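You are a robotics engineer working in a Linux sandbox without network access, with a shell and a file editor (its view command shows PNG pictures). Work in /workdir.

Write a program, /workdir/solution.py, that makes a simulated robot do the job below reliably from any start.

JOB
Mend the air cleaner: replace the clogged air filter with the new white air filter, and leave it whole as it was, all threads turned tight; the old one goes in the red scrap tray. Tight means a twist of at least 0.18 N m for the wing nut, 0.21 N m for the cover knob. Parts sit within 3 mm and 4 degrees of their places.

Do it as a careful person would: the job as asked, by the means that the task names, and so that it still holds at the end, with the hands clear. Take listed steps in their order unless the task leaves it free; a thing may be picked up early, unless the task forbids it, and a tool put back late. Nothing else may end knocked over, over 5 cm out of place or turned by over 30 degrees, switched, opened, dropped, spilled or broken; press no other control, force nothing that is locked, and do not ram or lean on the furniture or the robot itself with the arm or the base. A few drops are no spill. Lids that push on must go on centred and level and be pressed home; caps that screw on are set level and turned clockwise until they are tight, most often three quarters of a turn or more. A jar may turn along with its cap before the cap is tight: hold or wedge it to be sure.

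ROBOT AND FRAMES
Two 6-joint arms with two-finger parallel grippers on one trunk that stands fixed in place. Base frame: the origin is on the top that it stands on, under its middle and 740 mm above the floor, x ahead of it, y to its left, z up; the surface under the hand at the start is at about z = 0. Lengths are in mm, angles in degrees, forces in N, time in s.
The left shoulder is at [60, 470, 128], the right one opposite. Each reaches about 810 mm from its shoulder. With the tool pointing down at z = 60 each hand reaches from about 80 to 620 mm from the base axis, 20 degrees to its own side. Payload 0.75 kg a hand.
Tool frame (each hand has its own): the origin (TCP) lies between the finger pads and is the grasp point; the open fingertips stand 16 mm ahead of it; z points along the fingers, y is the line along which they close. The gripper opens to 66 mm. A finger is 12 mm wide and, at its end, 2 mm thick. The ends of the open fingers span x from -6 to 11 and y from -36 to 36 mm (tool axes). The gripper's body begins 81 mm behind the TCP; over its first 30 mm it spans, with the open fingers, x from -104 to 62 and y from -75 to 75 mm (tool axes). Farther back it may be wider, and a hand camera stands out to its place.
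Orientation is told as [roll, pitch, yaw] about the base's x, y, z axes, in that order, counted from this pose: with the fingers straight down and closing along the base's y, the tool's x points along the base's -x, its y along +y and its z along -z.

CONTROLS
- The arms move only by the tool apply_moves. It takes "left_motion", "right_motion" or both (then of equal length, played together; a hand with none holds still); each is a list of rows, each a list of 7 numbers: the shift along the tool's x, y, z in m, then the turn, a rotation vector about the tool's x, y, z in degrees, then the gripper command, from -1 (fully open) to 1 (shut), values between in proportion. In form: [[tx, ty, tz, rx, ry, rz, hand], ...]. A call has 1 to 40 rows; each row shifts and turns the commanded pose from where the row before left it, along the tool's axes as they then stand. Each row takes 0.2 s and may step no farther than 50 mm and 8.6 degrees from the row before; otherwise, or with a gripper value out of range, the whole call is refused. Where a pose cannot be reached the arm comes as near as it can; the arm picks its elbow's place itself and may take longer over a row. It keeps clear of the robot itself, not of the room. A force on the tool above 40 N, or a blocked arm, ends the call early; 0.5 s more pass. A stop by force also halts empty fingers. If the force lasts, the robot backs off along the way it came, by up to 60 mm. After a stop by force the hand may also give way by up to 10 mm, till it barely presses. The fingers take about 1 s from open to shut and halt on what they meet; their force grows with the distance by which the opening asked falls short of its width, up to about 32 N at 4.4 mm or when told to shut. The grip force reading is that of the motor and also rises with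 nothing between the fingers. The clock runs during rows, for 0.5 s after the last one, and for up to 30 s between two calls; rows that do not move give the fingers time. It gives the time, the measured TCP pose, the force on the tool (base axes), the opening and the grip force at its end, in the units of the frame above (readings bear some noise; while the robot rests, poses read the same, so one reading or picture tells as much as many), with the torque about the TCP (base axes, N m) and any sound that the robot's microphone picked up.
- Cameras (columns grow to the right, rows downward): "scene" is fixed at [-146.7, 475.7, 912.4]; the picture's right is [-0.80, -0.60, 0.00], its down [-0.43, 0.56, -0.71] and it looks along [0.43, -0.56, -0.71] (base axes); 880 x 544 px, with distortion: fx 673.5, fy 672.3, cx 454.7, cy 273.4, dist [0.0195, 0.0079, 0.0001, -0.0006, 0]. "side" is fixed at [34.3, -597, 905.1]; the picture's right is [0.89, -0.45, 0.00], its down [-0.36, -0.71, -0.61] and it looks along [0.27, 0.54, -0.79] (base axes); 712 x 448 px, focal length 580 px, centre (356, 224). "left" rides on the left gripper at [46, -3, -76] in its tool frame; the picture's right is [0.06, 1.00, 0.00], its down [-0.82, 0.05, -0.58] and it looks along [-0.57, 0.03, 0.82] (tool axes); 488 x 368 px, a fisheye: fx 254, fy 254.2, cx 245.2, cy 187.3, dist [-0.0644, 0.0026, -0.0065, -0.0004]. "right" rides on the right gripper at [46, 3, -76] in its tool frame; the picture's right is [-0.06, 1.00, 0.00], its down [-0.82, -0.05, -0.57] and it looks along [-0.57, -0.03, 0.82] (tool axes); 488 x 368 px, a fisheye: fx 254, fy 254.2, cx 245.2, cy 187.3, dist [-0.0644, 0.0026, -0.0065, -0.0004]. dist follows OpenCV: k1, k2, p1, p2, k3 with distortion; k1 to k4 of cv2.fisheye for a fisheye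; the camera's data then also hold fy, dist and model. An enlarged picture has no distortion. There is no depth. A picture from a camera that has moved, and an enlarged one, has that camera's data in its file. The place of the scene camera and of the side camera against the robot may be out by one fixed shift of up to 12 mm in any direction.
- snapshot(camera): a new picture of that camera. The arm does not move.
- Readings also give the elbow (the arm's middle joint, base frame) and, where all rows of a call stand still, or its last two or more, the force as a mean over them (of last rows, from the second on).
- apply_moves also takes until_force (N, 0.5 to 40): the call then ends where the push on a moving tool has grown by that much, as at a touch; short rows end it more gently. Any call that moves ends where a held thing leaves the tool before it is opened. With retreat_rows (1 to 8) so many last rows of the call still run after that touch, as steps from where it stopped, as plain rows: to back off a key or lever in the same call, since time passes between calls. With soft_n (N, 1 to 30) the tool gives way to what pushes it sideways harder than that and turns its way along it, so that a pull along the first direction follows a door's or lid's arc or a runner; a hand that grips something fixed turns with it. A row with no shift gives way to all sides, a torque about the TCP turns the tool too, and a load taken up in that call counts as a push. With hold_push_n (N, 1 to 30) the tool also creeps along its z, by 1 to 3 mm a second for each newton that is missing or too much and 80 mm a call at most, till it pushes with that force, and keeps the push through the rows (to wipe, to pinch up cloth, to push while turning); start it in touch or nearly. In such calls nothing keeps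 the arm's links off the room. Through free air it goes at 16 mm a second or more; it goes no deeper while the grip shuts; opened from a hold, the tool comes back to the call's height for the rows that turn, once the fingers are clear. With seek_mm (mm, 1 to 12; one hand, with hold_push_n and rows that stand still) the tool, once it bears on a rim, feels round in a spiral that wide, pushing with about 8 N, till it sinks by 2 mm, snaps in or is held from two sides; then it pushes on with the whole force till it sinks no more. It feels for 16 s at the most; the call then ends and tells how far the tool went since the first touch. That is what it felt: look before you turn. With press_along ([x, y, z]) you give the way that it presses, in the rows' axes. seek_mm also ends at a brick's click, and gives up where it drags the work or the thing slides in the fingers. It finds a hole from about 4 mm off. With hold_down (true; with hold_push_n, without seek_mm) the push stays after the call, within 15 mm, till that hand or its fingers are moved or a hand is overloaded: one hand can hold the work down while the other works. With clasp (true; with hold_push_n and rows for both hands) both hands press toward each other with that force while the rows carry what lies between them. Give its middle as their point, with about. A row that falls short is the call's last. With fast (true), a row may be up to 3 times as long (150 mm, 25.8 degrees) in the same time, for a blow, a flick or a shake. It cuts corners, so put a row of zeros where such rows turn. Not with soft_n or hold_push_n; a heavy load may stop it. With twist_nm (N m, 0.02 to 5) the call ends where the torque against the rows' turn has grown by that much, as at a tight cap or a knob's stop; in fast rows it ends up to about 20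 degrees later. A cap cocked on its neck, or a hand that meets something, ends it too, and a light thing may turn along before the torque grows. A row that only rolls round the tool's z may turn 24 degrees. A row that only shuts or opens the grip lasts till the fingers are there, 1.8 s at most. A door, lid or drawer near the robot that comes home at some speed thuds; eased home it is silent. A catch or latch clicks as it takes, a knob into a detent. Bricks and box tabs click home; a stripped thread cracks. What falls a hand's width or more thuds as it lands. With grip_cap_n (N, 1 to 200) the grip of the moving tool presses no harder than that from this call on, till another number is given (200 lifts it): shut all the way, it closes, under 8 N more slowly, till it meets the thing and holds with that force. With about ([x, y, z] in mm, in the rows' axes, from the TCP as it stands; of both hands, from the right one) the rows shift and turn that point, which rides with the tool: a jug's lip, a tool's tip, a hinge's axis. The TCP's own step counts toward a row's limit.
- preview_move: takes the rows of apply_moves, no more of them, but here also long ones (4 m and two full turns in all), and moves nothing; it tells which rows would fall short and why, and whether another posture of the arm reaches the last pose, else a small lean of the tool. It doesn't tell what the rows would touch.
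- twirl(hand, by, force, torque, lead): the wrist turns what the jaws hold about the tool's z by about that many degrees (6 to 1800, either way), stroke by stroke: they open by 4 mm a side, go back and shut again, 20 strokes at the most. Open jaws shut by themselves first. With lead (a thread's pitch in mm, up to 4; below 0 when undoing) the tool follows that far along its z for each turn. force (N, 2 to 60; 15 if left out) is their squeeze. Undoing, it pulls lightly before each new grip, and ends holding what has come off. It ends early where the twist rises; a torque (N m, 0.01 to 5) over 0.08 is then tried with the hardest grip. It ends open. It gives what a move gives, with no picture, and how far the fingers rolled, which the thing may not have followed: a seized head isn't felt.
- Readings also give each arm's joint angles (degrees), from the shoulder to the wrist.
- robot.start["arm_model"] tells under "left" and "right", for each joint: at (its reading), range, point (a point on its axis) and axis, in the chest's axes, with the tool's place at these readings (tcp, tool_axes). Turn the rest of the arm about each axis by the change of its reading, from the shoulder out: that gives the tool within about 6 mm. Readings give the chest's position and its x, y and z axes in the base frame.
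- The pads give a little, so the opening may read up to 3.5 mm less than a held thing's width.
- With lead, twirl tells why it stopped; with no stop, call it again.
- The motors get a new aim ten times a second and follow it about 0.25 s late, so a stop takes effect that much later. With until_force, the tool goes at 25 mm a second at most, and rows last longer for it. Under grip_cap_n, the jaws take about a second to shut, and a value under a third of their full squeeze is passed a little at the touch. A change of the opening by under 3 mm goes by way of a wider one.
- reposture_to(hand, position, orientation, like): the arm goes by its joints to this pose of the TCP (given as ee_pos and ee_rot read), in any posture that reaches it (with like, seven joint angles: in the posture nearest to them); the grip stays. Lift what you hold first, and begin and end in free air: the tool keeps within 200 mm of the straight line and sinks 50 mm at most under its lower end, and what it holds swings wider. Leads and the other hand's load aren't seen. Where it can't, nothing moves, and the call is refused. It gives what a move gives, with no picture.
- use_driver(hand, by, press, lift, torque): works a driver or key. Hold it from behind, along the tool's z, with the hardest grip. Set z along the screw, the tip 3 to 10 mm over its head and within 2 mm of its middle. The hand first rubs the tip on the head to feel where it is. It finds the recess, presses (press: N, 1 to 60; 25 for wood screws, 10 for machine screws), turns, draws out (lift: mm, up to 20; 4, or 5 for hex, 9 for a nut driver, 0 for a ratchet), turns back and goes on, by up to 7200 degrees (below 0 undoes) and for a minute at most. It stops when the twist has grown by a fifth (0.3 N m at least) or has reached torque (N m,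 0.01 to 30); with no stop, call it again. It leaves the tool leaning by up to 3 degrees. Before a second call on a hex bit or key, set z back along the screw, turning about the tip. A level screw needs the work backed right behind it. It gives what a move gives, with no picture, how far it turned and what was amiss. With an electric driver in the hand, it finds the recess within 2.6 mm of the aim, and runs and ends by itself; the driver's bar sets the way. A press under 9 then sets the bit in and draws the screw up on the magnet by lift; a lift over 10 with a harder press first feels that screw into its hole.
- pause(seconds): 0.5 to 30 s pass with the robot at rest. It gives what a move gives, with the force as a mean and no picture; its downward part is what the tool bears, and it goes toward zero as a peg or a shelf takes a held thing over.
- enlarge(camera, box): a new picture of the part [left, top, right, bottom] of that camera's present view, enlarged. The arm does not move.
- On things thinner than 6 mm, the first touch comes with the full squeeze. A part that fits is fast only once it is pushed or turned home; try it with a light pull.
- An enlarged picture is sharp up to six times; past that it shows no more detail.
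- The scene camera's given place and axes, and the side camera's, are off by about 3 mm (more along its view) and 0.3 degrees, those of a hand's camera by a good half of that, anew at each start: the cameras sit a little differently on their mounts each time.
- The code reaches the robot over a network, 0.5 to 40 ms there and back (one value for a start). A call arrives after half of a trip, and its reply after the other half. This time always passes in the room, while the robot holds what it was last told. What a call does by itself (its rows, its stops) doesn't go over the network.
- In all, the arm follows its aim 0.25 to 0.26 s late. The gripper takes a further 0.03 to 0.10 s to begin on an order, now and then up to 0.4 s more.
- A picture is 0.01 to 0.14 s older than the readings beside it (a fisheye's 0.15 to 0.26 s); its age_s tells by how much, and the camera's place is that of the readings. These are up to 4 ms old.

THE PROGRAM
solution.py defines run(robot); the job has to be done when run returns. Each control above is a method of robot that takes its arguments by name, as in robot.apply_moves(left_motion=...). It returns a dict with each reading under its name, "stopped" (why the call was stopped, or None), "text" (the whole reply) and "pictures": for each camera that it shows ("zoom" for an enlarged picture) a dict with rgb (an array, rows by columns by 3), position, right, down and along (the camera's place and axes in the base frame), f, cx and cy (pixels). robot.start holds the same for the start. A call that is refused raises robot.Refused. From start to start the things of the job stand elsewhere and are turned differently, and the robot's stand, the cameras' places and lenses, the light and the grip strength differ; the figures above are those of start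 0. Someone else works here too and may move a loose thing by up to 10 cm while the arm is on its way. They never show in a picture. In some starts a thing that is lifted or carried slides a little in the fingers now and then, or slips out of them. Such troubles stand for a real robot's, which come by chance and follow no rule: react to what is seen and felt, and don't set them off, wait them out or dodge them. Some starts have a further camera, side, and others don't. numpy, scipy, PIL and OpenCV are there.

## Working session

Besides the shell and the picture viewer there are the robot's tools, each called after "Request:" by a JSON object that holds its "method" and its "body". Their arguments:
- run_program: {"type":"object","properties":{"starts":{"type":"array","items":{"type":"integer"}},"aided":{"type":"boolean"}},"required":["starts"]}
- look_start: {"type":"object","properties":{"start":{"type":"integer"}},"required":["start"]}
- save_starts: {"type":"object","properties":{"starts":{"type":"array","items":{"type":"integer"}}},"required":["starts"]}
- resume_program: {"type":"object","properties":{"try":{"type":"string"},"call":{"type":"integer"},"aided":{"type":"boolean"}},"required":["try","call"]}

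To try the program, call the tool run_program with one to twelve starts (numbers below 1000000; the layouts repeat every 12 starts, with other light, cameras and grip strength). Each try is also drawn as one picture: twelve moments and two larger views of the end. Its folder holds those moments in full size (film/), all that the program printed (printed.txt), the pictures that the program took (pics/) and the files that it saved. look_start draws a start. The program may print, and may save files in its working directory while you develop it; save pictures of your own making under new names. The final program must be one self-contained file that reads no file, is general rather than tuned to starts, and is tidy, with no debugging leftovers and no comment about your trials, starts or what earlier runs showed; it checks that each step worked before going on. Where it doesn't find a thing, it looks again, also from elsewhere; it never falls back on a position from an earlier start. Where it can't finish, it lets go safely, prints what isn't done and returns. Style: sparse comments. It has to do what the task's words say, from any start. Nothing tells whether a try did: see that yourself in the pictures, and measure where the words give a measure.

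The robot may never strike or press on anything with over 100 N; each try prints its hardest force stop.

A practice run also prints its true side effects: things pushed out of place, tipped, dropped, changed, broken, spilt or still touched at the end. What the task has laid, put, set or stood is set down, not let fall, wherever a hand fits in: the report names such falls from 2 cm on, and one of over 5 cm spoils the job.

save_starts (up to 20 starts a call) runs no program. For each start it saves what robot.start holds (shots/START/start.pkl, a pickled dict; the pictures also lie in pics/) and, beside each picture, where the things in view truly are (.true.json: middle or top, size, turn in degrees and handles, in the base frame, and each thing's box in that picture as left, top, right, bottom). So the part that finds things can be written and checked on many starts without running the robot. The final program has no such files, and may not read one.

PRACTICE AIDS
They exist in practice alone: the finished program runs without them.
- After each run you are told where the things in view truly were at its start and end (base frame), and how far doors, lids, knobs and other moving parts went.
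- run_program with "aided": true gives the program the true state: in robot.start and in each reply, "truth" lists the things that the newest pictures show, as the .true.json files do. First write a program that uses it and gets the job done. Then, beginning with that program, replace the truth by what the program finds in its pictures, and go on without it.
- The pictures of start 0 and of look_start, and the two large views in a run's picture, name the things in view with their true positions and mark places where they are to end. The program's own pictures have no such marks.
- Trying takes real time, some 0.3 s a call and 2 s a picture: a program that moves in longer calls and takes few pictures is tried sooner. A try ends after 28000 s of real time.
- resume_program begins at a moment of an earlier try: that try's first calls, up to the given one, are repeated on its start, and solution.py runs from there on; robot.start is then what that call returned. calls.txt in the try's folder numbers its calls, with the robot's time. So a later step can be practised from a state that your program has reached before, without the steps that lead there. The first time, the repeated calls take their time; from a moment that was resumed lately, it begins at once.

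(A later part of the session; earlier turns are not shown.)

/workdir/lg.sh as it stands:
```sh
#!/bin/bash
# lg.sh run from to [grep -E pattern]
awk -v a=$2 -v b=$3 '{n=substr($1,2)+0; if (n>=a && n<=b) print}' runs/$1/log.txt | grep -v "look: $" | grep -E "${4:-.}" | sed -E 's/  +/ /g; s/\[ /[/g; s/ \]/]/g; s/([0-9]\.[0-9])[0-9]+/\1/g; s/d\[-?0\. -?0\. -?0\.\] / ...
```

Request:
{"method": "run_program", "body": {"starts": [120,127,129,136,145,148,157,162,131,165]}}

```text
start 120: the program ran to its end; ended at 1275 s after 903 calls; force stops 0; side effects: none; picture: runs/040_start120/film.png
truly, at the start (base frame, mm): white air filter middle [373.0, -188.0, 25.0], turned 41.0 degrees; air cleaner cover middle [260.0, -280.0, 116.0], turned -90.0 degrees; cover knob middle [260.0, -280.0, 170.0], turned -90.0 degrees; red scrap tray top [280.0, 100.0, 4.0], turned -90.0 degrees; beige paver middle [520.0, -530.0, 12.0], turned -82.0 degrees
truly, at the end (base frame, mm): white air filter middle [260.0, -280.0, 97.0], turned 84.0 degrees; air cleaner cover middle [259.0, -281.0, 116.0], turned -106.0 degrees; cover knob middle [260.0, -280.0, 170.0], turned 0.0 degrees; clogged air filter middle [291.0, 102.0, 29.0], turned 175.0 degrees; red scrap tray top [280.0, 100.0, 4.0], turned -90.0 degrees; beige paver middle [520.0, -530.0, 12.0], turned -82.0 degrees
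new filter: 1.0 mm off its seat
filter plate: 0.9 mm off its seat
wing nut: 0.2 mm off its seat, tight at 0.34 N m
Trying again: the cover slipped
cover: 0.8 mm off its seat
cover knob: 1.1 mm off its seat, tight at 0.38 N m
calls 903 t 1274.6 cpu 37

start 127: the program ran to its end; ended at 1392 s after 945 calls; force stops 0; side effects: none; picture: runs/040_start127/film.png
truly, at the start (base frame, mm): white air filter middle [224.0, 143.0, 25.0], turned -121.0 degrees; air cleaner cover middle [260.0, 20.0, 116.0], turned -90.0 degrees; cover knob middle [260.0, 20.0, 170.0], turned -90.0 degrees; red scrap tray top [280.0, 400.0, 4.0], turned -90.0 degrees; red scrap tray middle [280.0, 400.0, 18.0], turned -90.0 degrees; leaflet middle [652.0, 398.0, 133.0], turned -104.0 degrees; beige paver middle [520.0, -230.0, 12.0], turned -82.0 degrees
truly, at the end (base frame, mm): white air filter middle [260.0, 20.0, 97.0], turned -168.0 degrees; air cleaner cover middle [259.0, 21.0, 116.0], turned 170.0 degrees; cover knob middle [260.0, 20.0, 170.0], turned 16.0 degrees; clogged air filter middle [285.0, 399.0, 29.0], turned -43.0 degrees; red scrap tray top [280.0, 400.0, 4.0], turned -90.0 degrees; red scrap tray middle [280.0, 400.0, 18.0], turned -90.0 degrees; leaflet middle [652.0, 398.0, 133.0], turned -104.0 degrees
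new filter: 0.9 mm off its seat
filter plate: 1.1 mm off its seat
wing nut: 1.6 mm off its seat, tight at 0.35 N m
cover: 1.3 mm off its seat
cover knob: 0.9 mm off its seat, tight at 0.43 N m
calls 945 t 1391.9 cpu 42

start 129: the program ran to its end; ended at 1186 s after 847 calls; force stops 0; side effects: none; picture: runs/040_start129/film.png
truly, at the start (base frame, mm): white air filter middle [92.0, -21.0, 25.0], turned -82.0 degrees; air cleaner cover middle [110.0, -180.0, 116.0], turned -90.0 degrees; cover knob middle [110.0, -180.0, 170.0], turned -90.0 degrees; red scrap tray top [130.0, 200.0, 4.0], turned -90.0 degrees; leaflet middle [367.0, 327.0, 133.0], turned -75.0 degrees; beige paver middle [370.0, -430.0, 12.0], turned -82.0 degrees; red scrap tray middle [130.0, 200.0, 18.0], turned -90.0 degrees
truly, at the end (base frame, mm): white air filter middle [110.0, -180.0, 97.0], turned 17.0 degrees; air cleaner cover middle [111.0, -181.0, 116.0], turned -83.0 degrees; cover knob middle [110.0, -180.0, 170.0], turned 0.0 degrees; clogged air filter middle [145.0, 199.0, 29.0], turned -127.0 degrees; red scrap tray top [130.0, 200.0, 4.0], turned -90.0 degrees; leaflet middle [367.0, 327.0, 133.0], turned -75.0 degrees; beige paver middle [370.0, -430.0, 12.0], turned -82.0 degrees
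new filter: 0.9 mm off its seat
filter plate: 0.9 mm off its seat
wing nut: 0.5 mm off its seat, tight at 0.41 N m
cover: 1.0 mm off its seat
cover knob: 1.0 mm off its seat, tight at 0.40 N m
calls 847 t 1186.1 cpu 33

start 136: the program ran to its end; ended at 1186 s after 853 calls; force stops 0; side effects: none; picture: runs/040_start136/film.png
truly, at the start (base frame, mm): white air filter middle [378.0, -284.0, 25.0], turned -173.0 degrees; air cleaner cover middle [260.0, -280.0, 116.0], turned -90.0 degrees; cover knob middle [260.0, -280.0, 170.0], turned -90.0 degrees; red scrap tray top [280.0, 100.0, 4.0], turned -90.0 degrees; beige paver middle [520.0, -530.0, 12.0], turned -82.0 degrees
truly, at the end (base frame, mm): white air filter middle [260.0, -280.0, 97.0], turned -76.0 degrees; air cleaner cover middle [261.0, -280.0, 116.0], turned -96.0 degrees; cover knob middle [260.0, -280.0, 170.0], turned 57.0 degrees; clogged air filter middle [287.0, 100.0, 29.0], turned 118.0 degrees; red scrap tray top [280.0, 100.0, 4.0], turned -90.0 degrees; beige paver middle [520.0, -530.0, 12.0], turned -82.0 degrees
new filter: 0.7 mm off its seat
filter plate: 0.8 mm off its seat
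wing nut: 0.5 mm off its seat, tight at 0.34 N m
cover: 1.0 mm off its seat
cover knob: 0.9 mm off its seat, tight at 0.45 N m
calls 853 t 1186.3 cpu 26

start 145: the program ran to its end; ended at 1316 s after 902 calls; force stops 0; side effects: none; picture: runs/040_start145/film.png
truly, at the start (base frame, mm): white air filter middle [145.0, 151.0, 25.0], turned 64.0 degrees; air cleaner cover middle [160.0, -80.0, 116.0], turned -90.0 degrees; cover knob middle [160.0, -80.0, 170.0], turned -90.0 degrees; red scrap tray top [180.0, 300.0, 4.0], turned -90.0 degrees; leaflet middle [396.0, 327.0, 133.0], turned -99.0 degrees; red scrap tray middle [180.0, 300.0, 18.0], turned -90.0 degrees; beige paver middle [420.0, -330.0, 12.0], turned -82.0 degrees
truly, at the end (base frame, mm): white air filter middle [160.0, -80.0, 97.0], turned -104.0 degrees; air cleaner cover middle [160.0, -81.0, 116.0], turned -99.0 degrees; cover knob middle [160.0, -80.0, 170.0], turned -2.0 degrees; clogged air filter middle [174.0, 291.0, 29.0], turned 140.0 degrees; red scrap tray top [180.0, 300.0, 4.0], turned -90.0 degrees; leaflet middle [396.0, 327.0, 133.0], turned -99.0 degrees; beige paver middle [420.0, -330.0, 12.0], turned -82.0 degrees; red scrap tray middle [180.0, 300.0, 18.0], turned -90.0 degrees
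new filter: 1.2 mm off its seat
filter plate: 1.0 mm off its seat
wing nut: 0.2 mm off its seat, tight at 0.42 N m
cover: 0.8 mm off its seat
cover knob: 1.0 mm off its seat, tight at 0.48 N m
calls 902 t 1315.9 cpu 32

start 148: the program ran to its end; ended at 676 s after 459 calls; force stops 0; side effects: none; picture: runs/040_start148/film.png
truly, at the start (base frame, mm): white air filter middle [378.0, -284.0, 25.0], turned -173.0 degrees; air cleaner cover middle [260.0, -280.0, 116.0], turned -90.0 degrees; cover knob middle [260.0, -280.0, 170.0], turned -90.0 degrees; red scrap tray top [280.0, 100.0, 4.0], turned -90.0 degrees; beige paver middle [520.0, -530.0, 12.0], turned -82.0 degrees
truly, at the end (base frame, mm): white air filter middle [378.0, -284.0, 25.0], turned -173.0 degrees; filter plate middle [272.0, -127.0, 7.0], turned -88.0 degrees; air cleaner cover middle [399.0, -418.0, 44.0], turned -179.0 degrees; wing nut middle [165.0, -157.0, 9.0], turned -61.0 degrees; cover knob middle [113.0, -238.0, 11.0], turned 164.0 degrees; clogged air filter middle [296.0, -489.0, 25.0], turned 87.0 degrees; red scrap tray top [280.0, 100.0, 4.0], turned -90.0 degrees; beige paver middle [520.0, -530.0, 12.0], turned -82.0 degrees
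Trying again: something is in the right hand's way
Trying again: something is in the right hand's way
Trying again: something is in the right hand's way
Trying again: something is in the right hand's way
Trying again: something is in the right hand's way
Trying again: something is in the right hand's way
Stopped: too many tries went wrong.
Not done: scrap the clogged filter, install the new filter, install the filter plate, install the wing nut, install the cover, install the cover knob, recheck the clogged filter
calls 459 t 675.8 cpu 24

start 157: the program ran to its end; ended at 1363 s after 940 calls; force stops 0; side effects: none; picture: runs/040_start157/film.png
truly, at the start (base frame, mm): white air filter middle [145.0, 151.0, 25.0], turned 64.0 degrees; air cleaner cover middle [160.0, -80.0, 116.0], turned -90.0 degrees; cover knob middle [160.0, -80.0, 170.0], turned -90.0 degrees; red scrap tray top [180.0, 300.0, 4.0], turned -90.0 degrees; leaflet middle [396.0, 327.0, 133.0], turned -99.0 degrees; beige paver middle [420.0, -330.0, 12.0], turned -82.0 degrees; red scrap tray middle [180.0, 300.0, 18.0], turned -90.0 degrees
truly, at the end (base frame, mm): white air filter middle [160.0, -80.0, 97.0], turned -109.0 degrees; air cleaner cover middle [160.0, -81.0, 116.0], turned -92.0 degrees; cover knob middle [160.0, -80.0, 170.0], turned -60.0 degrees; clogged air filter middle [181.0, 294.0, 29.0], turned 149.0 degrees; red scrap tray top [180.0, 300.0, 4.0], turned -90.0 degrees; leaflet middle [396.0, 327.0, 133.0], turned -99.0 degrees; beige paver middle [420.0, -330.0, 12.0], turned -82.0 degrees; red scrap tray middle [180.0, 300.0, 18.0], turned -90.0 degrees
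Trying again: the new filter slipped
new filter: 0.9 mm off its seat
filter plate: 0.9 mm off its seat
wing nut: 0.5 mm off its seat, tight at 0.37 N m
cover: 1.1 mm off its seat
cover knob: 0.9 mm off its seat, tight at 0.41 N m
calls 940 t 1363.0 cpu 33

start 162: the program ran to its end; ended at 1301 s after 898 calls; force stops 0; side effects: none; picture: runs/040_start162/film.png
truly, at the start (base frame, mm): white air filter middle [365.0, 59.0, 25.0], turned -73.0 degrees; air cleaner cover middle [260.0, 20.0, 116.0], turned -90.0 degrees; cover knob middle [260.0, 20.0, 170.0], turned -90.0 degrees; red scrap tray top [280.0, 400.0, 4.0], turned -90.0 degrees; red scrap tray middle [280.0, 400.0, 18.0], turned -90.0 degrees; leaflet middle [535.0, 420.0, 133.0], turned -84.0 degrees
truly, at the end (base frame, mm): white air filter middle [260.0, 20.0, 97.0], turned -52.0 degrees; air cleaner cover middle [261.0, 21.0, 116.0], turned -95.0 degrees; cover knob middle [260.0, 20.0, 170.0], turned 52.0 degrees; clogged air filter middle [280.0, 406.0, 29.0], turned -57.0 degrees; red scrap tray top [280.0, 400.0, 4.0], turned -90.0 degrees; red scrap tray middle [280.0, 400.0, 18.0], turned -90.0 degrees; leaflet middle [535.0, 420.0, 133.0], turned -84.0 degrees
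new filter: 1.3 mm off its seat
filter plate: 1.1 mm off its seat
wing nut: 0.3 mm off its seat, tight at 0.35 N m
cover: 1.1 mm off its seat
cover knob: 0.6 mm off its seat, tight at 0.45 N m
calls 898 t 1300.7 cpu 44

start 131: the program ran to its end; ended at 1360 s after 955 calls; force stops 0; side effects: none; picture: runs/040_start131/film.png
truly, at the start (base frame, mm): white air filter middle [367.0, 60.0, 25.0], turned 100.0 degrees; air cleaner cover middle [260.0, -80.0, 116.0], turned -90.0 degrees; cover knob middle [260.0, -80.0, 170.0], turned -90.0 degrees; red scrap tray top [280.0, 300.0, 4.0], turned -90.0 degrees; red scrap tray middle [280.0, 300.0, 18.0], turned -90.0 degrees
truly, at the end (base frame, mm): white air filter middle [260.0, -80.0, 97.0], turned 43.0 degrees; air cleaner cover middle [260.0, -80.0, 116.0], turned -104.0 degrees; cover knob middle [260.0, -80.0, 170.0], turned 60.0 degrees; clogged air filter middle [285.0, 302.0, 29.0], turned 54.0 degrees; red scrap tray top [280.0, 300.0, 4.0], turned -90.0 degrees; red scrap tray middle [280.0, 300.0, 18.0], turned -90.0 degrees; beige paver middle [520.0, -330.0, 12.0], turned -82.0 degrees
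new filter: 0.8 mm off its seat
filter plate: 0.7 mm off its seat
wing nut: 0.6 mm off its seat, tight at 0.37 N m
cover: 0.4 mm off its seat
cover knob: 0.8 mm off its seat, tight at 0.39 N m
calls 955 t 1359.7 cpu 30

start 165: the program ran to its end; ended at 810 s after 574 calls; force stops 0; side effects: none; picture: runs/040_start165/film.png
truly, at the start (base frame, mm): white air filter middle [92.0, -21.0, 25.0], turned -82.0 degrees; air cleaner cover middle [110.0, -180.0, 116.0], turned -90.0 degrees; cover knob middle [110.0, -180.0, 170.0], turned -90.0 degrees; red scrap tray top [130.0, 200.0, 4.0], turned -90.0 degrees; leaflet middle [367.0, 328.0, 133.0], turned -75.0 degrees; beige paver middle [370.0, -430.0, 12.0], turned -82.0 degrees
truly, at the end (base frame, mm): white air filter middle [110.0, -180.0, 97.0], turned 17.0 degrees; filter plate middle [327.0, -228.0, 7.0], turned -126.0 degrees; air cleaner cover middle [251.0, -359.0, 44.0], turned -148.0 degrees; wing nut middle [262.0, -153.0, 9.0], turned -165.0 degrees; cover knob middle [241.0, -253.0, 11.0], turned -75.0 degrees; clogged air filter middle [138.0, 197.0, 29.0], turned 111.0 degrees; red scrap tray top [130.0, 200.0, 4.0], turned -90.0 degrees; leaflet middle [367.0, 328.0, 133.0], turned -75.0 degrees; beige paver middle [370.0, -430.0, 12.0], turned -82.0 degrees
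new filter: 1.0 mm off its seat
Trying again: the filter plate slipped
Trying again: the fingers did not get round the filter plate
Trying again: the fingers did not get round the filter plate
Trying again: the fingers did not get round the filter plate
Trying again: the fingers did not get round the filter plate
Trying again: the fingers did not get round the filter plate
Stopped: too many tries went wrong.
Not done: install the filter plate, install the wing nut, install the cover, install the cover knob, recheck the clogged filter
calls 574 t 809.7 cpu 24
```

```bash
cd /workdir; n=$(grep -m1 "Trying again" runs/040_start148/log.txt | sed -E 's/^\[([0-9]+).*/\1/'); echo $n; W=200 ./lg.sh 040_start148 $((n-40)) $((n+30)) | head -130
```

```text
362
[323 452] look: in hand [-0.4 1.9 19.6] tilt [-0. 0.1] yaw -87.0 q95 
[324 453] r 5 d[-0.6 1.2 22.7] r-3 p[269.0,-121.1,43.3] q6 -33.7 F[0.8,0.9,1.7] T4 w20.9 
[325 455] r 5 d[4.5 0.4 4.8] p[270.5,-125.9,37.6] q6 -33.9 F[0.9,0.9,3.2] T1 w20.9 
[325 455] approach: miss [-1.3 -0.0 1.0 0.4 -0.3 -0.0] lag [-2.6 -1.3 -3.6 -0. 0.5 -0.]
[326 457] r 12 d[-2.4 1.0 49.9] {'until_force': np.float64(5.0)} p[270.8,-125.1,16.6] q6 -33.8 F[0.5,1.3,0.5] T0 w20.9 STOP8 the force on the tool changed by as much as was asked
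[327 458] r 7 d[-1.4 0.5 28.9] {'until_force': np.float64(5.0)} p[270.7,-125.1,16.6] q6 -33.7 F[-1.1,0.6,-0.2] T-3 w20.9 STOP3 the force on the tool changed by as much as was asked
[327 458] feel: True z 19.6 foot -0.0 [261.5 -139.1] 
[328 459] r 1 p[270.2,-124.7,16.4] q6 -33.7 F[0.6,0.7,0.1] T-4 w39.8 
[329 460] r 4 d[1.9 -0.7 -38.4] p[268.9,-127.8,47.1] q6 -34.0 F[0.0,0.3,-4.6] T8 w39.8 
[329 460] > scrap clogged filter
[329 460] > take_off clogged filter
[330 462] r 6 d[12.0 -1.7 -184.0] p[268.2,-126.8,230.9] q6 -35.5 F[-0.1,-0.9,-3.3] T0 w66.0 
[331 463] r 1 r-13 p[268.4,-126.4,233.6] q6 -48.7 F[1.1,0.5,-2.0] T0 w66.0 
[332 465] r 5 d[149.0 36.3 8.5] r16 p[265.7,-280.3,236.4] q6 -48.0 F[4.6,4.8,2.4] T0 w66.0 
[333 465] r 1 d[1.2 0.5 8.4] p[265.1,-281.7,228.1] q6 -48.1 F[3.9,4.6,2.7] T-1 w66.0 
[334 467] r 8 d[-1.5 1.1 33.4] {'until_force': np.float64(11.0)} p[263.8,-283.3,196.7] q6 -47.9 F[2.4,2.7,3.0] T-2 w66.0 
[335 468] r 2 d[-0.1 0.0 2.1] {'until_force': np.float64(11.0)} p[263.7,-283.6,195.1] q6 -47.7 F[3.4,2.2,2.7] T-3 w66.0 
[335 468] feel: False z 198.1
[337 470] observe: err [-9.5 -11.9 3.0 2.5 2.1 -2.7] q93
[337 470] inspect: clogged filter [0.0 -0.0 72.9] tilt [-0.1 -0.2] yaw -0.7 q94 
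[338 471] r 6 d[-4.0 1.5 50.3] r1 p[263.3,-280.0,148.1] q6 -45.6 F[-0.3,-0.1,2.3] T-4 w66.0 
[339 473] r 5 d[-0.1 -2.1 6.2] p[265.5,-281.1,141.7] q6 -46.0 F[-0.2,0.4,3.8] T-4 w66.0 
[340 474] r 5 d[-0.6 -0.1 -0.1] p[265.6,-280.2,141.9] q6 -45.4 F[0.4,0.2,3.1] T-3 w66.0 
[340 474] approach: miss [-0.0 0. 0.0 0.4 -0.0 0.1] lag [-0.5 -2.4 -3.0 -0.7 0.7 -0.1]
[341 476] r 7 d[-1.7 0.6 27.9] {'until_force': np.float64(8.0)} p[267.2,-280.1,112.3] q6 -45.4 F[0.4,0.6,2.3] T-5 w66.0 
[341 476] feel: False z 115.4
[342 478] r 1 p[265.9,-279.9,111.0] q6 -45.4 F[-1.7,0.3,3.6] T3 w52.8 
[343 479] r 1 d[0.2 -0.0 -3.9] p[265.4,-280.8,111.5] q6 -45.4 F[-2.2,1.0,-3.2] T2 w52.8 
[344 480] r 4 d[0.6 -0.2 -9.9] {'until_force': np.float64(13.0)} p[265.8,-282.1,118.5] q6 -45.4 F[0.9,0.0,-5.7] T-5 w52.8 
[345 481] r 2 d[0.1 -0.0 -2.9] {'until_force': np.float64(13.0)} p[265.8,-281.9,122.2] q6 -45.4 F[0.4,0.2,-3.8] T0 w52.8 
[345 481] feel: False z 125.3 foot 84.2 [255.2 -296.6] 
[346 484] r 11 d[6.7 -2.4 -106.0] p[265.3,-282.8,227.0] q6 -46.4 F[1.0,0.7,-3.5] T2 w52.8 
[346 484] > fetch right clogged filter
[346 484] > sight right scrap tray
[347 485] r 2 d[4.8 -0.2 -33.4] p[262.8,-286.5,261.6] q6 -47.1 F[-0.8,-0.7,-3.1] T0 w52.8 
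[348 486] r 4 r-92 p[263.3,-286.3,264.7] q6 -138.6 F[-3.2,-1.7,-4.5] T-1 w52.8 
[349 487] r 1 d[2.6 -1.8 -0.1] p[265.6,-282.9,264.6] q6 -138.8 F[1.4,1.2,-0.2] T-5 w52.8 
[350 488] r 1 d[2.1 -2.5 8.5] p[269.6,-279.2,259.1] q6 -138.5 F[3.4,3.2,3.6] T0 w52.8 
[351 492] r 21 d[-3.6 -4.6 98.9] {'until_force': np.float64(11.0)} p[271.3,-280.5,163.1] q6 -137.6 F[0.4,1.4,2.5] T2 w52.8 
[352 493] r 2 d[-0.1 -0.1 3.1] {'until_force': np.float64(11.0)} p[271.2,-280.7,160.0] q6 -137.6 F[1.4,0.3,1.6] T1 w52.8 
[352 493] feel: False z 163.1 foot 122.0 [264.1 -292.3] 
[354 494] look: in hand [-0.3 2.1 40.8] tilt [0.5 -1.4] yaw -90.3 q79 
[354 494] spot: scrap tray [246.8 -309.7 7.6] tilt [-0.3 0.3] yaw 0.3 q89 (best of 5) 
[354 494] > set_down right 
[355 496] r 5 d[8.0 5.0 -116.9] p[273.7,-282.6,267.5] q6 -139.4 F[-1.3,-1.0,-2.9] T-2 w52.8 
[356 500] r 13 r284 p[272.7,-281.9,271.2] q6 144.7 F[-1.1,-1.7,-3.5] T1 w52.8 
[357 500] r 1 d[-21.8 -10.7 -0.1] r1 p[258.8,-298.6,273.9] q6 144.5 F[2.5,3.6,2.0] T-3 w52.8 
[358 501] r 1 d[-1.7 -2.9 17.8] p[254.9,-302.5,254.5] q6 144.5 F[3.6,3.7,3.1] T2 w52.8 
[359 506] r 34 d[3.2 -4.7 161.3] {'until_force': np.float64(11.0)} p[259.3,-294.2,164.3] q6 145.1 F[-1.2,-1.5,-3.5] T-1 w52.8 STOP22 the force on the tool changed by as much as was asked
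[360 510] r 16 d[1.4 -2.0 71.2] {'until_force': np.float64(11.0)} p[262.5,-285.2,109.6] q6 145.8 F[0.4,1.8,-2.9] T3 w52.8 STOP16 the force on the tool changed by as much as was asked
[361 511] r 5 d[0.3 -0.4 16.5] {'until_force': np.float64(11.0)} p[263.3,-284.5,109.1] q6 145.8 F[-1.3,-0.2,-0.4] T-2 w52.8 STOP4 the force on the tool changed by as much as was asked
[361 511] feel: True z 112.2 foot 71.5 [255.3 -292.2] 
[362 512] r 5 d[-0.7 1.1 -39.9] p[259.1,-290.0,144.5] q6 145.4 F[1.8,-0.2,-4.6] T2 w52.8 
[362 512] PRINT Trying again: something is in the right hand's way
[362 512] > scrap clogged filter
[362 512] > fetch right clogged filter
[362 512] > sight right scrap tray
[363 514] r 5 d[9.9 4.6 -122.2] p[259.9,-286.1,266.9] q6 144.5 F[-0.5,0.5,-3.9] T-1 w52.8 
[364 516] r 5 r-106 p[259.5,-284.8,268.2] q6 38.7 F[0.9,1.1,-0.9] T-7 w52.8 
[365 516] r 1 d[1.2 -7.7 -0.1] r1 p[257.8,-293.9,269.3] q6 39.8 F[-2.2,-3.6,-4.9] T4 w52.8 
[366 517] r 1 d[-0.0 -3.1 13.5] r1 p[260.1,-295.2,261.0] q6 41.1 F[0.2,0.3,0.8] T5 w52.8 
[367 522] r 20 d[0.2 9.9 90.9] {'until_force': np.float64(11.0)} p[264.4,-290.5,168.6] q6 42.3 F[-0.4,0.1,3.1] T-1 w52.8 
[367 522] feel: False z 171.7 foot 130.7 [254.1 -302.6] 
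[369 523] look: in hand [-0.0 3.7 39.1] tilt [-1.2 -5.1] yaw -90.4 q92 
[369 523] spot: scrap tray [263.6 -308.0 2.2] tilt [0.3 0.1] yaw 0.2 q89 (best of 5) 
[369 523] > set_down right 
[370 525] r 5 d[-6.6 -4.6 -106.5] p[264.7,-289.7,268.6] q6 41.4 F[-1.8,-2.2,-3.6] T1 w52.8 
[371 526] r 5 r103 p[265.2,-289.8,270.4] q6 143.9 F[-2.1,-1.7,-2.6] T-4 w52.8 
[372 527] r 1 d[-7.3 9.6 1.0] r3 p[276.1,-298.7,272.0] q6 142.5 F[3.6,3.7,3.6] T1 w52.8 
[373 528] r 1 d[-1.7 -4.1 15.9] p[272.5,-297.7,255.8] q6 142.1 F[3.7,3.6,3.0] T1 w52.8 
[374 531] r 35 d[-1.2 -6.5 168.5] {'until_force': np.float64(11.0)} p[272.8,-297.1,208.4] q6 142.3 F[-2.6,-2.1,-1.9] T-2 w52.8 STOP13 the force on the tool changed by as much as was asked
[375 532] r 26 d[-0.8 -4.7 121.1] {'until_force': np.float64(11.0)} p[272.3,-296.8,208.4] q6 142.4 F[-2.9,-2.0,-2.4] T3 w52.8 STOP3 the force on the tool changed by as much as was asked
[375 532] feel: True z 211.5 foot 172.4 [264.0 -304.3] 
[376 534] r 5 d[0.2 1.5 -39.9] p[269.5,-298.8,242.4] q6 142.4 F[-0.4,0.5,-3.8] T3 w52.8 
[376 534] PRINT Trying again: something is in the right hand's way
[376 534] > scrap clogged filter
[376 534] > fetch right clogged filter
[376 534] > sight right scrap tray
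[377 534] r 1 d[0.4 -2.0 -23.8] p[266.5,-300.0,265.3] q6 142.4 F[0.3,-0.1,-3.4] T1 w52.8 
[378 538] r 13 r-286 p[266.6,-298.7,269.6] q6 -142.9 F[-1.0,1.0,-1.4] T-1 w52.8 
[379 538] r 1 d[1.8 -2.6 0.0] p[267.4,-297.2,270.2] q6 -141.9 F[-3.2,-2.8,-4.2] T2 w52.8 
[380 539] r 1 d[4.0 -2.1 14.0] p[272.5,-294.6,260.8] q6 -140.8 F[0.3,0.0,2.0] T1 w52.8 
[381 544] r 21 d[1.3 -10.4 96.3] {'until_force': np.float64(11.0)} p[273.3,-284.5,163.9] q6 -139.7 F[-5.4,1.8,5.0] T-1 w52.8 
[381 544] feel: False z 167.0 foot 127.6 [263.4 -295.6] 
[383 545] look: in hand [-0.1 3.7 39.2] tilt [-0.9 -7.1] yaw -89.3 q81 
[383 545] spot: scrap tray [247. -308.7 4.1] tilt [-0.0 0.] yaw 0.3 q89 (best of 5) 
[383 545] > set_down right 
[384 547] r 5 d[0.6 0.4 -112.5] r-1 p[274.7,-285.4,268.0] q6 -140.3 F[-0.5,-0.9,-4.7] T-5 w52.8 
[385 549] r 11 r240 p[274.2,-284.4,270.7] q6 98.8 F[-1.9,-1.8,-4.1] T2 w52.8 
[386 550] r 1 d[-4.9 -20.6 1.8] p[261.7,-297.1,271.9] q6 95.7 F[3.5,2.9,3.0] T-1 w52.8 
[387 551] r 1 d[-1.3 -3.5 16.0] p[257.6,-299.8,254.7] q6 94.5 F[3.9,3.2,2.2] T-2 w52.8 
[388 558] r 35 d[-8.6 5.2 166.3] {'until_force': np.float64(11.0)} p[265.9,-292.5,113.5] q6 92.3 F[3.0,2.7,-3.1] T-7 w52.8 STOP32 the force on the tool changed by as much as was asked
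[389 559] r 7 d[-1.3 0.8 25.3] {'until_force': np.float64(11.0)} p[265.7,-290.5,110.7] q6 92.1 F[-0.2,1.5,-1.6] T-4 w52.8 STOP4 the force on the tool changed by as much as was asked
[390 561] r 6 d[-1.1 0.7 22.5] {'until_force': np.float64(11.0)} p[264.7,-289.2,109.5] q6 91.9 F[-0.8,3.4,-4.0] T1 w52.8 STOP3 the force on the tool changed by as much as was asked
[391 562] r 6 d[-1.1 0.6 21.3] {'until_force': np.float64(11.0)} p[263.7,-287.4,107.7] q6 92.2 F[0.6,0.6,-3.8] T-6 w52.8 STOP4 the force on the tool changed by as much as was asked
[392 563] r 5 d[-1.0 0.6 19.5] {'until_force': np.float64(11.0)} p[264.3,-287.0,107.0] q6 92.2 F[-0.9,-0.1,-0.1] T1 w52.8 STOP4 the force on the tool changed by as much as was asked
[392 563] feel: True z 110.1 foot 70.9 [253.1 -294.6] 
```

```bash
cd /workdir && n=$(grep -m1 "Trying again" runs/040_start165/log.txt | sed -E 's/^\[([0-9]+).*/\1/'); echo $n; W=200 ./lg.sh 040_start165 $((n-10)) $((n+45)) | head -100
```

```text
484
[474 690] r 12 d[1.5 -0.5 52.9] {'until_force': np.float64(11.0)} p[334.8,-214.8,67.2] q6 -2.6 F[0.6,1.0,2.8] T3 w65.9 
[474 690] feel: False z 68.3
[476 691] spot: filter plate [340.0 -220.7 2.1] tilt [-2.4 1.1] yaw -2.1 q73 (best of 5) 
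[477 693] r 5 d[1.8 0.5 26.0] r2 p[332.1,-212.3,40.4] q6 2.8 F[0.7,1.1,3.7] T-8 w40.0 
[478 694] r 5 d[5.2 -3. 4.2] p[331.6,-218.8,36.2] q6 3.0 F[0.6,0.4,3.6] T-7 w40.0 
[479 696] r 5 d[0.3 0.8 0.0] p[330.9,-218.9,35.1] q6 3.0 F[0.3,-0.6,3.0] T-2 w40.0 
[480 698] r 5 d[-0.0 0.5 -0.6] p[330.3,-218.2,36.3] q6 2.8 F[1.9,1.2,2.3] T0 w40.0 
[480 698] approach: miss [0.1 -0. -0.2 0.1 -0.1 0.0] lag [2.7 -1.8 -5.6 -0.3 0.2 -0.1]
[481 699] r 5 d[0.2 -0.1 15.7] {'until_force': np.float64(8.0)} p[330.6,-218.6,20.9] q6 2.7 F[0.6,0.7,3.2] T-1 w40.0 
[481 699] feel: False z 22.0
[482 700] r 1 p[330.5,-219.1,20.3] q6 2.8 F[0.3,1.5,7.5] T-4 w20.8 
[483 701] r 2 d[-0.6 -0.7 -19.9] p[326.5,-223.6,29.6] q6 2.8 F[0.4,0.4,-4.4] T-1 w21.9 
[483 701] > put_on filter plate
[484 702] r 9 d[2.2 -8.4 -207.8] p[328.4,-222.4,69.1] q6 2.2 F[1.2,0.7,2.6] T2 w0.0 STOP4 the held thing left the tool
[484 702] PRINT Trying again: the filter plate slipped
[486 705] r 1 p[327.6,-222.7,68.1] q6 2.0 F[-0.8,0.0,1.8] T3 w40.0 
[487 706] r 3 d[-0.6 -0.9 -24.9] p[325.0,-225.9,81.4] q6 2.3 F[1.0,1.2,-4.1] T-5 w40.0 
[487 706] > locate right filter plate
[487 706] > sight right filter plate
[488 707] r 1 d[-0.5 -3.4 18.5] p[330.3,-224.2,76.0] q6 -0.4 F[1.3,0.2,2.9] T4 w40.0 
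[489 708] r 5 d[0.3 -0.1 19.4] {'until_force': np.float64(11.0)} p[330.9,-224.2,56.6] q6 -0.8 F[0.3,0.5,4.0] T4 w40.0 
[489 708] feel: False z 57.7
[491 709] spot: filter plate [336.5 -226.3 0.6] tilt [-1.5 0.7] yaw 2.3 q72 (best of 9) 
[491 709] > install filter plate
[491 709] > fetch right filter plate
[491 709] > pick_up right filter plate
[491 709] > sight right filter plate
[492 711] r 1 d[1.8 0.0 -0.6] r-4 p[329.5,-226.3,53.4] q6 -3.0 F[3.5,1.9,0.8] T-11 w65.9 
[494 712] spot: filter plate POSTURE1 [335.8 -227.6 -7.5] tilt [1.6 4.] yaw 0.7 q75 (best of 9) 
[494 712] > turn_over right filter plate
[495 714] r 6 d[-1.9 0.7 36.4] r1 p[327.9,-226.4,18.4] q6 -1.3 F[-1.8,-1.3,1.9] T-3 w65.9 
[496 716] r 6 d[-2.1 1.5 -7.9] r-1 p[330.9,-221.1,27.4] q6 -1.5 F[0.1,0.6,2.8] T-4 w65.9 
[497 717] r 5 d[2.1 0.1 0.9] p[328.3,-222.7,25.3] q6 -1.4 F[0.7,1.8,2.2] T-3 w65.9 
[498 719] r 5 d[0.1 -0.4 -0.5] p[328.7,-223.1,26.9] q6 -1.9 F[-0.1,-0.5,2.7] T-6 w65.9 
[498 719] approach: miss [-0.0 -0.1 -0.7 0.1 -0.1 -0.3] lag [2.0 -0.8 1.2 0.1 -0.2 0.2]
[499 720] r 4 d[0.3 -0.1 14.7] {'until_force': np.float64(8.0)} p[329.5,-222.5,16.6] q6 -2.5 F[0.8,-0.1,3.3] T6 w65.9 STOP4 the force on the tool changed by as much as was asked
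[500 722] r 2 d[0.1 -0.0 4.4] {'until_force': np.float64(8.0)} p[329.7,-222.3,16.6] q6 -3.1 F[2.0,2.1,1.8] T6 w65.9 STOP2 the force on the tool changed by as much as was asked
[500 722] feel: True z 17.7
[501 723] r 4 d[1.3 -0.6 -29.9] p[328.2,-224.0,38.9] q6 -3.3 F[0.0,0.3,-3.9] T0 w65.9 
[501 723] PRINT Trying again: the fingers did not get round the filter plate
[501 723] > install filter plate
[501 723] > fetch right filter plate
[501 723] > pick_up right filter plate
[501 723] > sight right filter plate
[502 724] r 1 d[0.7 -0.3 -9.0] p[327.4,-225.1,47.7] q6 -3.4 F[0.2,0.6,-4.4] T7 w65.9 
[504 725] spot: filter plate POSTURE1 [335.8 -227.3 -7.8] tilt [0.9 4.6] yaw 1.0 q70 (best of 5) 
[504 725] > turn_over right filter plate
[505 727] r 5 d[-2.3 1.9 28.2] p[331.0,-218.2,31.3] q6 -2.0 F[0.5,1.3,3.6] T-7 w65.9 
[506 728] r 5 d[4.6 -0.8 5.6] r1 p[327.4,-222.8,25.7] q6 -0.4 F[0.7,0.2,3.2] T-5 w65.9 
[507 730] r 5 d[-0.4 -0.3 -0.1] p[327.2,-224.0,25.9] q6 -0.6 F[-1.6,-1.4,2.4] T-5 w65.9 
[508 731] r 5 d[-1.1 0.1 -0.0] p[328.0,-223.0,25.9] q6 -0.6 F[-0.9,-0.7,1.9] T-8 w65.9 
[508 731] approach: miss [0.2 0.3 -0.0 0.1 -0.0 -0.0] lag [0.6 -4.0 -4.0 -0.3 0.2 -1.3]
[509 733] r 4 d[0.1 -0.1 14.0] {'until_force': np.float64(8.0)} p[329.7,-222.2,17.0] q6 -1.5 F[1.0,0.5,4.8] T5 w65.9 STOP4 the force on the tool changed by as much as was asked
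[510 734] r 3 d[0.0 -0.0 5.1] {'until_force': np.float64(8.0)} p[329.9,-222.0,17.0] q6 -2.1 F[1.0,0.6,2.4] T0 w65.9 STOP3 the force on the tool changed by as much as was asked
[510 734] feel: True z 18.1
[511 736] r 4 d[1.6 -1.1 -29.9] p[328.1,-224.3,39.0] q6 -2.2 F[0.8,0.2,-4.3] T7 w65.9 
[511 736] PRINT Trying again: the fingers did not get round the filter plate
[511 736] > install filter plate
[511 736] > fetch right filter plate
[511 736] > pick_up right filter plate
[511 736] > sight right filter plate
[512 736] r 1 d[0.5 -0.4 -2.6] p[327.6,-224.7,42.0] q6 -2.3 F[1.5,1.6,-4.2] T2 w65.9 
[514 737] spot: filter plate POSTURE1 [345.8 -175.5 -0.6] tilt [-0.0 0.1] yaw 1.4 q11 (best of 5) 
[515 739] r 4 d[6.1 -4.2 -115.7] p[328.9,-225.3,157.2] q6 -3.3 F[0.6,0.7,-3.8] T0 w65.9 
[517 740] spot: filter plate POSTURE1 [338.6 -229.5 -3.2] tilt [-1.4 5.8] yaw 11.6 q76 (best of 5) 
[518 741] r 2 d[-2.8 -0.0 54.9] r5 p[331.4,-225.1,115.2] q6 3.4 F[0.6,1.1,3.1] T-2 w65.9 
[519 744] r 13 d[-1.8 4.7 56.2] {'until_force': np.float64(11.0)} p[334.1,-223.0,58.2] q6 4.3 F[0.3,0.8,2.9] T-8 w65.9 
[519 744] feel: False z 59.3
[521 745] spot: filter plate POSTURE1 [343.2 -209.1 -0.3] tilt [-0.1 -0.1] yaw -0.1 q15 (best of 5) 
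[522 747] r 4 d[3.8 -9.8 -115.5] p[331.0,-227.6,161.8] q6 2.3 F[1.1,1.0,-2.6] T4 w65.9 
[524 748] spot: filter plate POSTURE1 [338.1 -228.0 -2.9] tilt [0.0 0.1] yaw 2.9 q80 (best of 5) 
[525 749] r 2 d[-0.9 3.4 59.4] r-6 p[333.1,-225.9,114.3] q6 -8.0 F[1.5,0.4,3.0] T3 w65.9 
[526 752] r 13 d[0.8 -0.3 55.9] {'until_force': np.float64(11.0)} p[333.8,-224.4,58.5] q6 -8.1 F[1.4,0.1,2.6] T3 w65.9 
[526 752] feel: False z 59.6
[528 753] spot: filter plate POSTURE1 [336.2 -227.8 -7.3] tilt [1.0 4.1] yaw 16.2 q63 (best of 5) 
[528 753] > turn_over right filter plate
[529 755] r 5 d[-1.6 3.0 32.8] r2 p[330.4,-221.4,24.0] q6 -3.1 F[-1.1,-0.7,1.4] T-7 w65.9 
```

View /workdir/runs/040_start148/film.png

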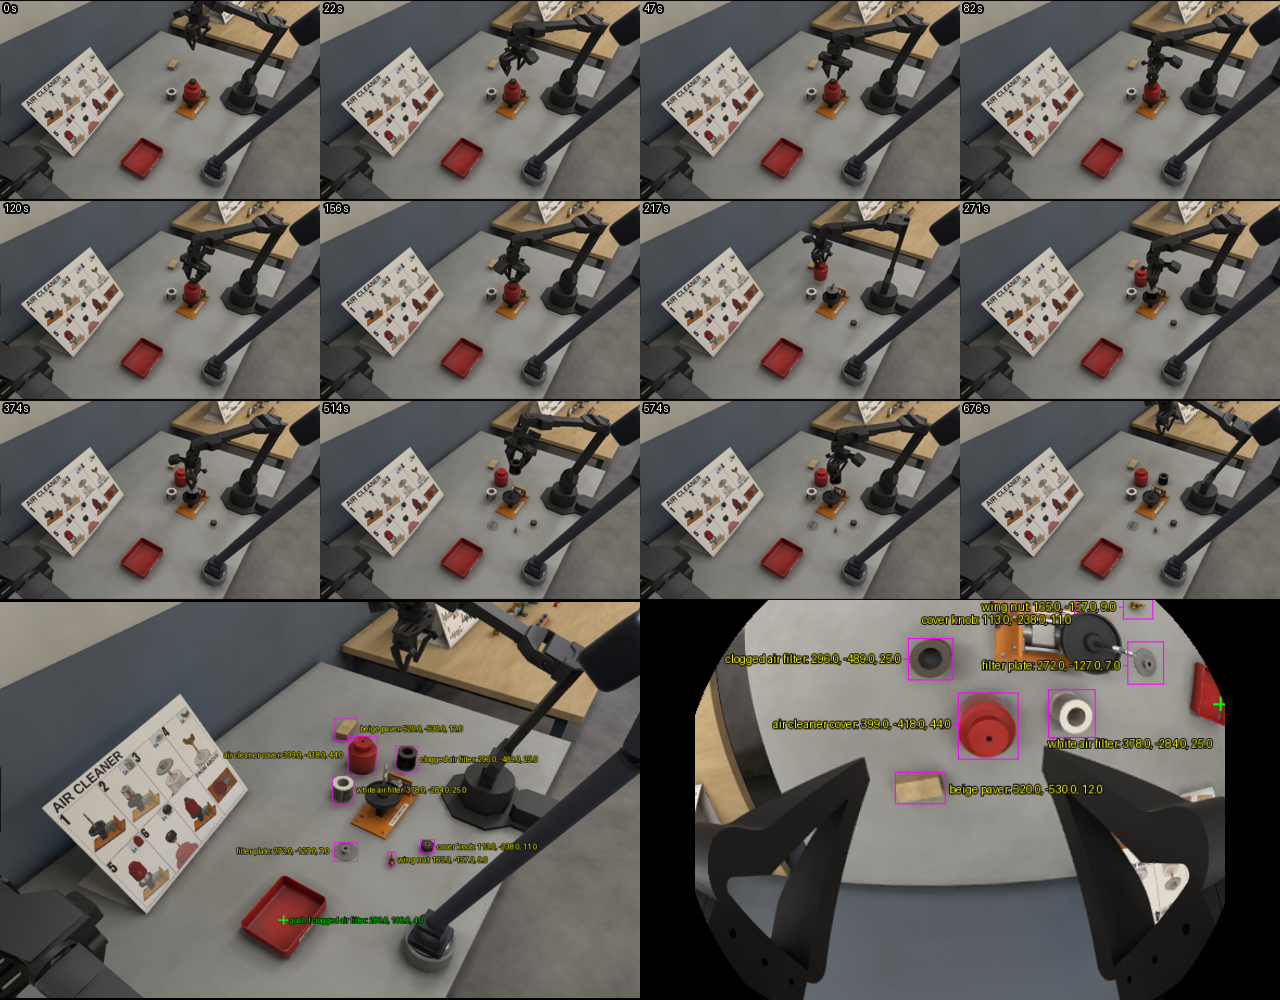

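```bash
cd /workdir && ./lg.sh 040_start148 0 30 "search|find|observe"; ./lg.sh 028_start148 0 30 "search|find|observe"; ls runs/040_start148/fits | head; python3 sv.py h420 c4 040_start148 $(ls runs/040_start148/fits | head -4 | sed 's/.pkl//') 354 040_start165 476 491 494
```

```text
[2 0] search: air cleaner [255.9 -293.9 0.] tilt [0. 0.] yaw -0.1 q64 2
[2 0] > find new filter
[4 0] search: new filter [371.3 -286.1 0.] tilt [0. 0.] yaw -0.1 q84 4
[4 0] > find scrap tray
[8 0] search: scrap tray [260.3 -292.7 0.] tilt [0. 0.] yaw 0.2 q45 8
[14 12] observe: err [-9.7 -12.3 3.6 2.8 1.9 -2.3] q83 (wide)
[21 22] observe: err [-9.4 -12.8 3.2 2.6 2.1 -2.3] q78 (wide)
[28 30] observe: err [-9.0 -12.7 3.1 2.6 2.0 -2.4] q84 (wide)
[2 0] search: air cleaner [255.9 -293.9 0.] tilt [0. 0.] yaw -0.1 q65
[2 0] > find new filter
[4 0] search: new filter [371.4 -286.1 0.] tilt [0. 0.] yaw -0.8 q84
[4 0] > find scrap tray
[6 0] search: scrap tray [286.2 80.9 -0.] tilt [0. 0.] yaw 1.6 q62
[11 10] observe: err [-9.4 -12.3 3.9 2.8 1.9 -2.3] q83 (wide)
[18 20] observe: err [-9.4 -12.8 3.2 2.6 2.1 -2.3] q77
[25 27] observe: err [-9. -12.7 3.1 2.7 2.0 -2.4] q84
0002.pkl
0004.pkl
0006.pkl
0007.pkl
0008.pkl
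0014.pkl
0021.pkl
0028.pkl
0037.pkl
0049.pkl
```

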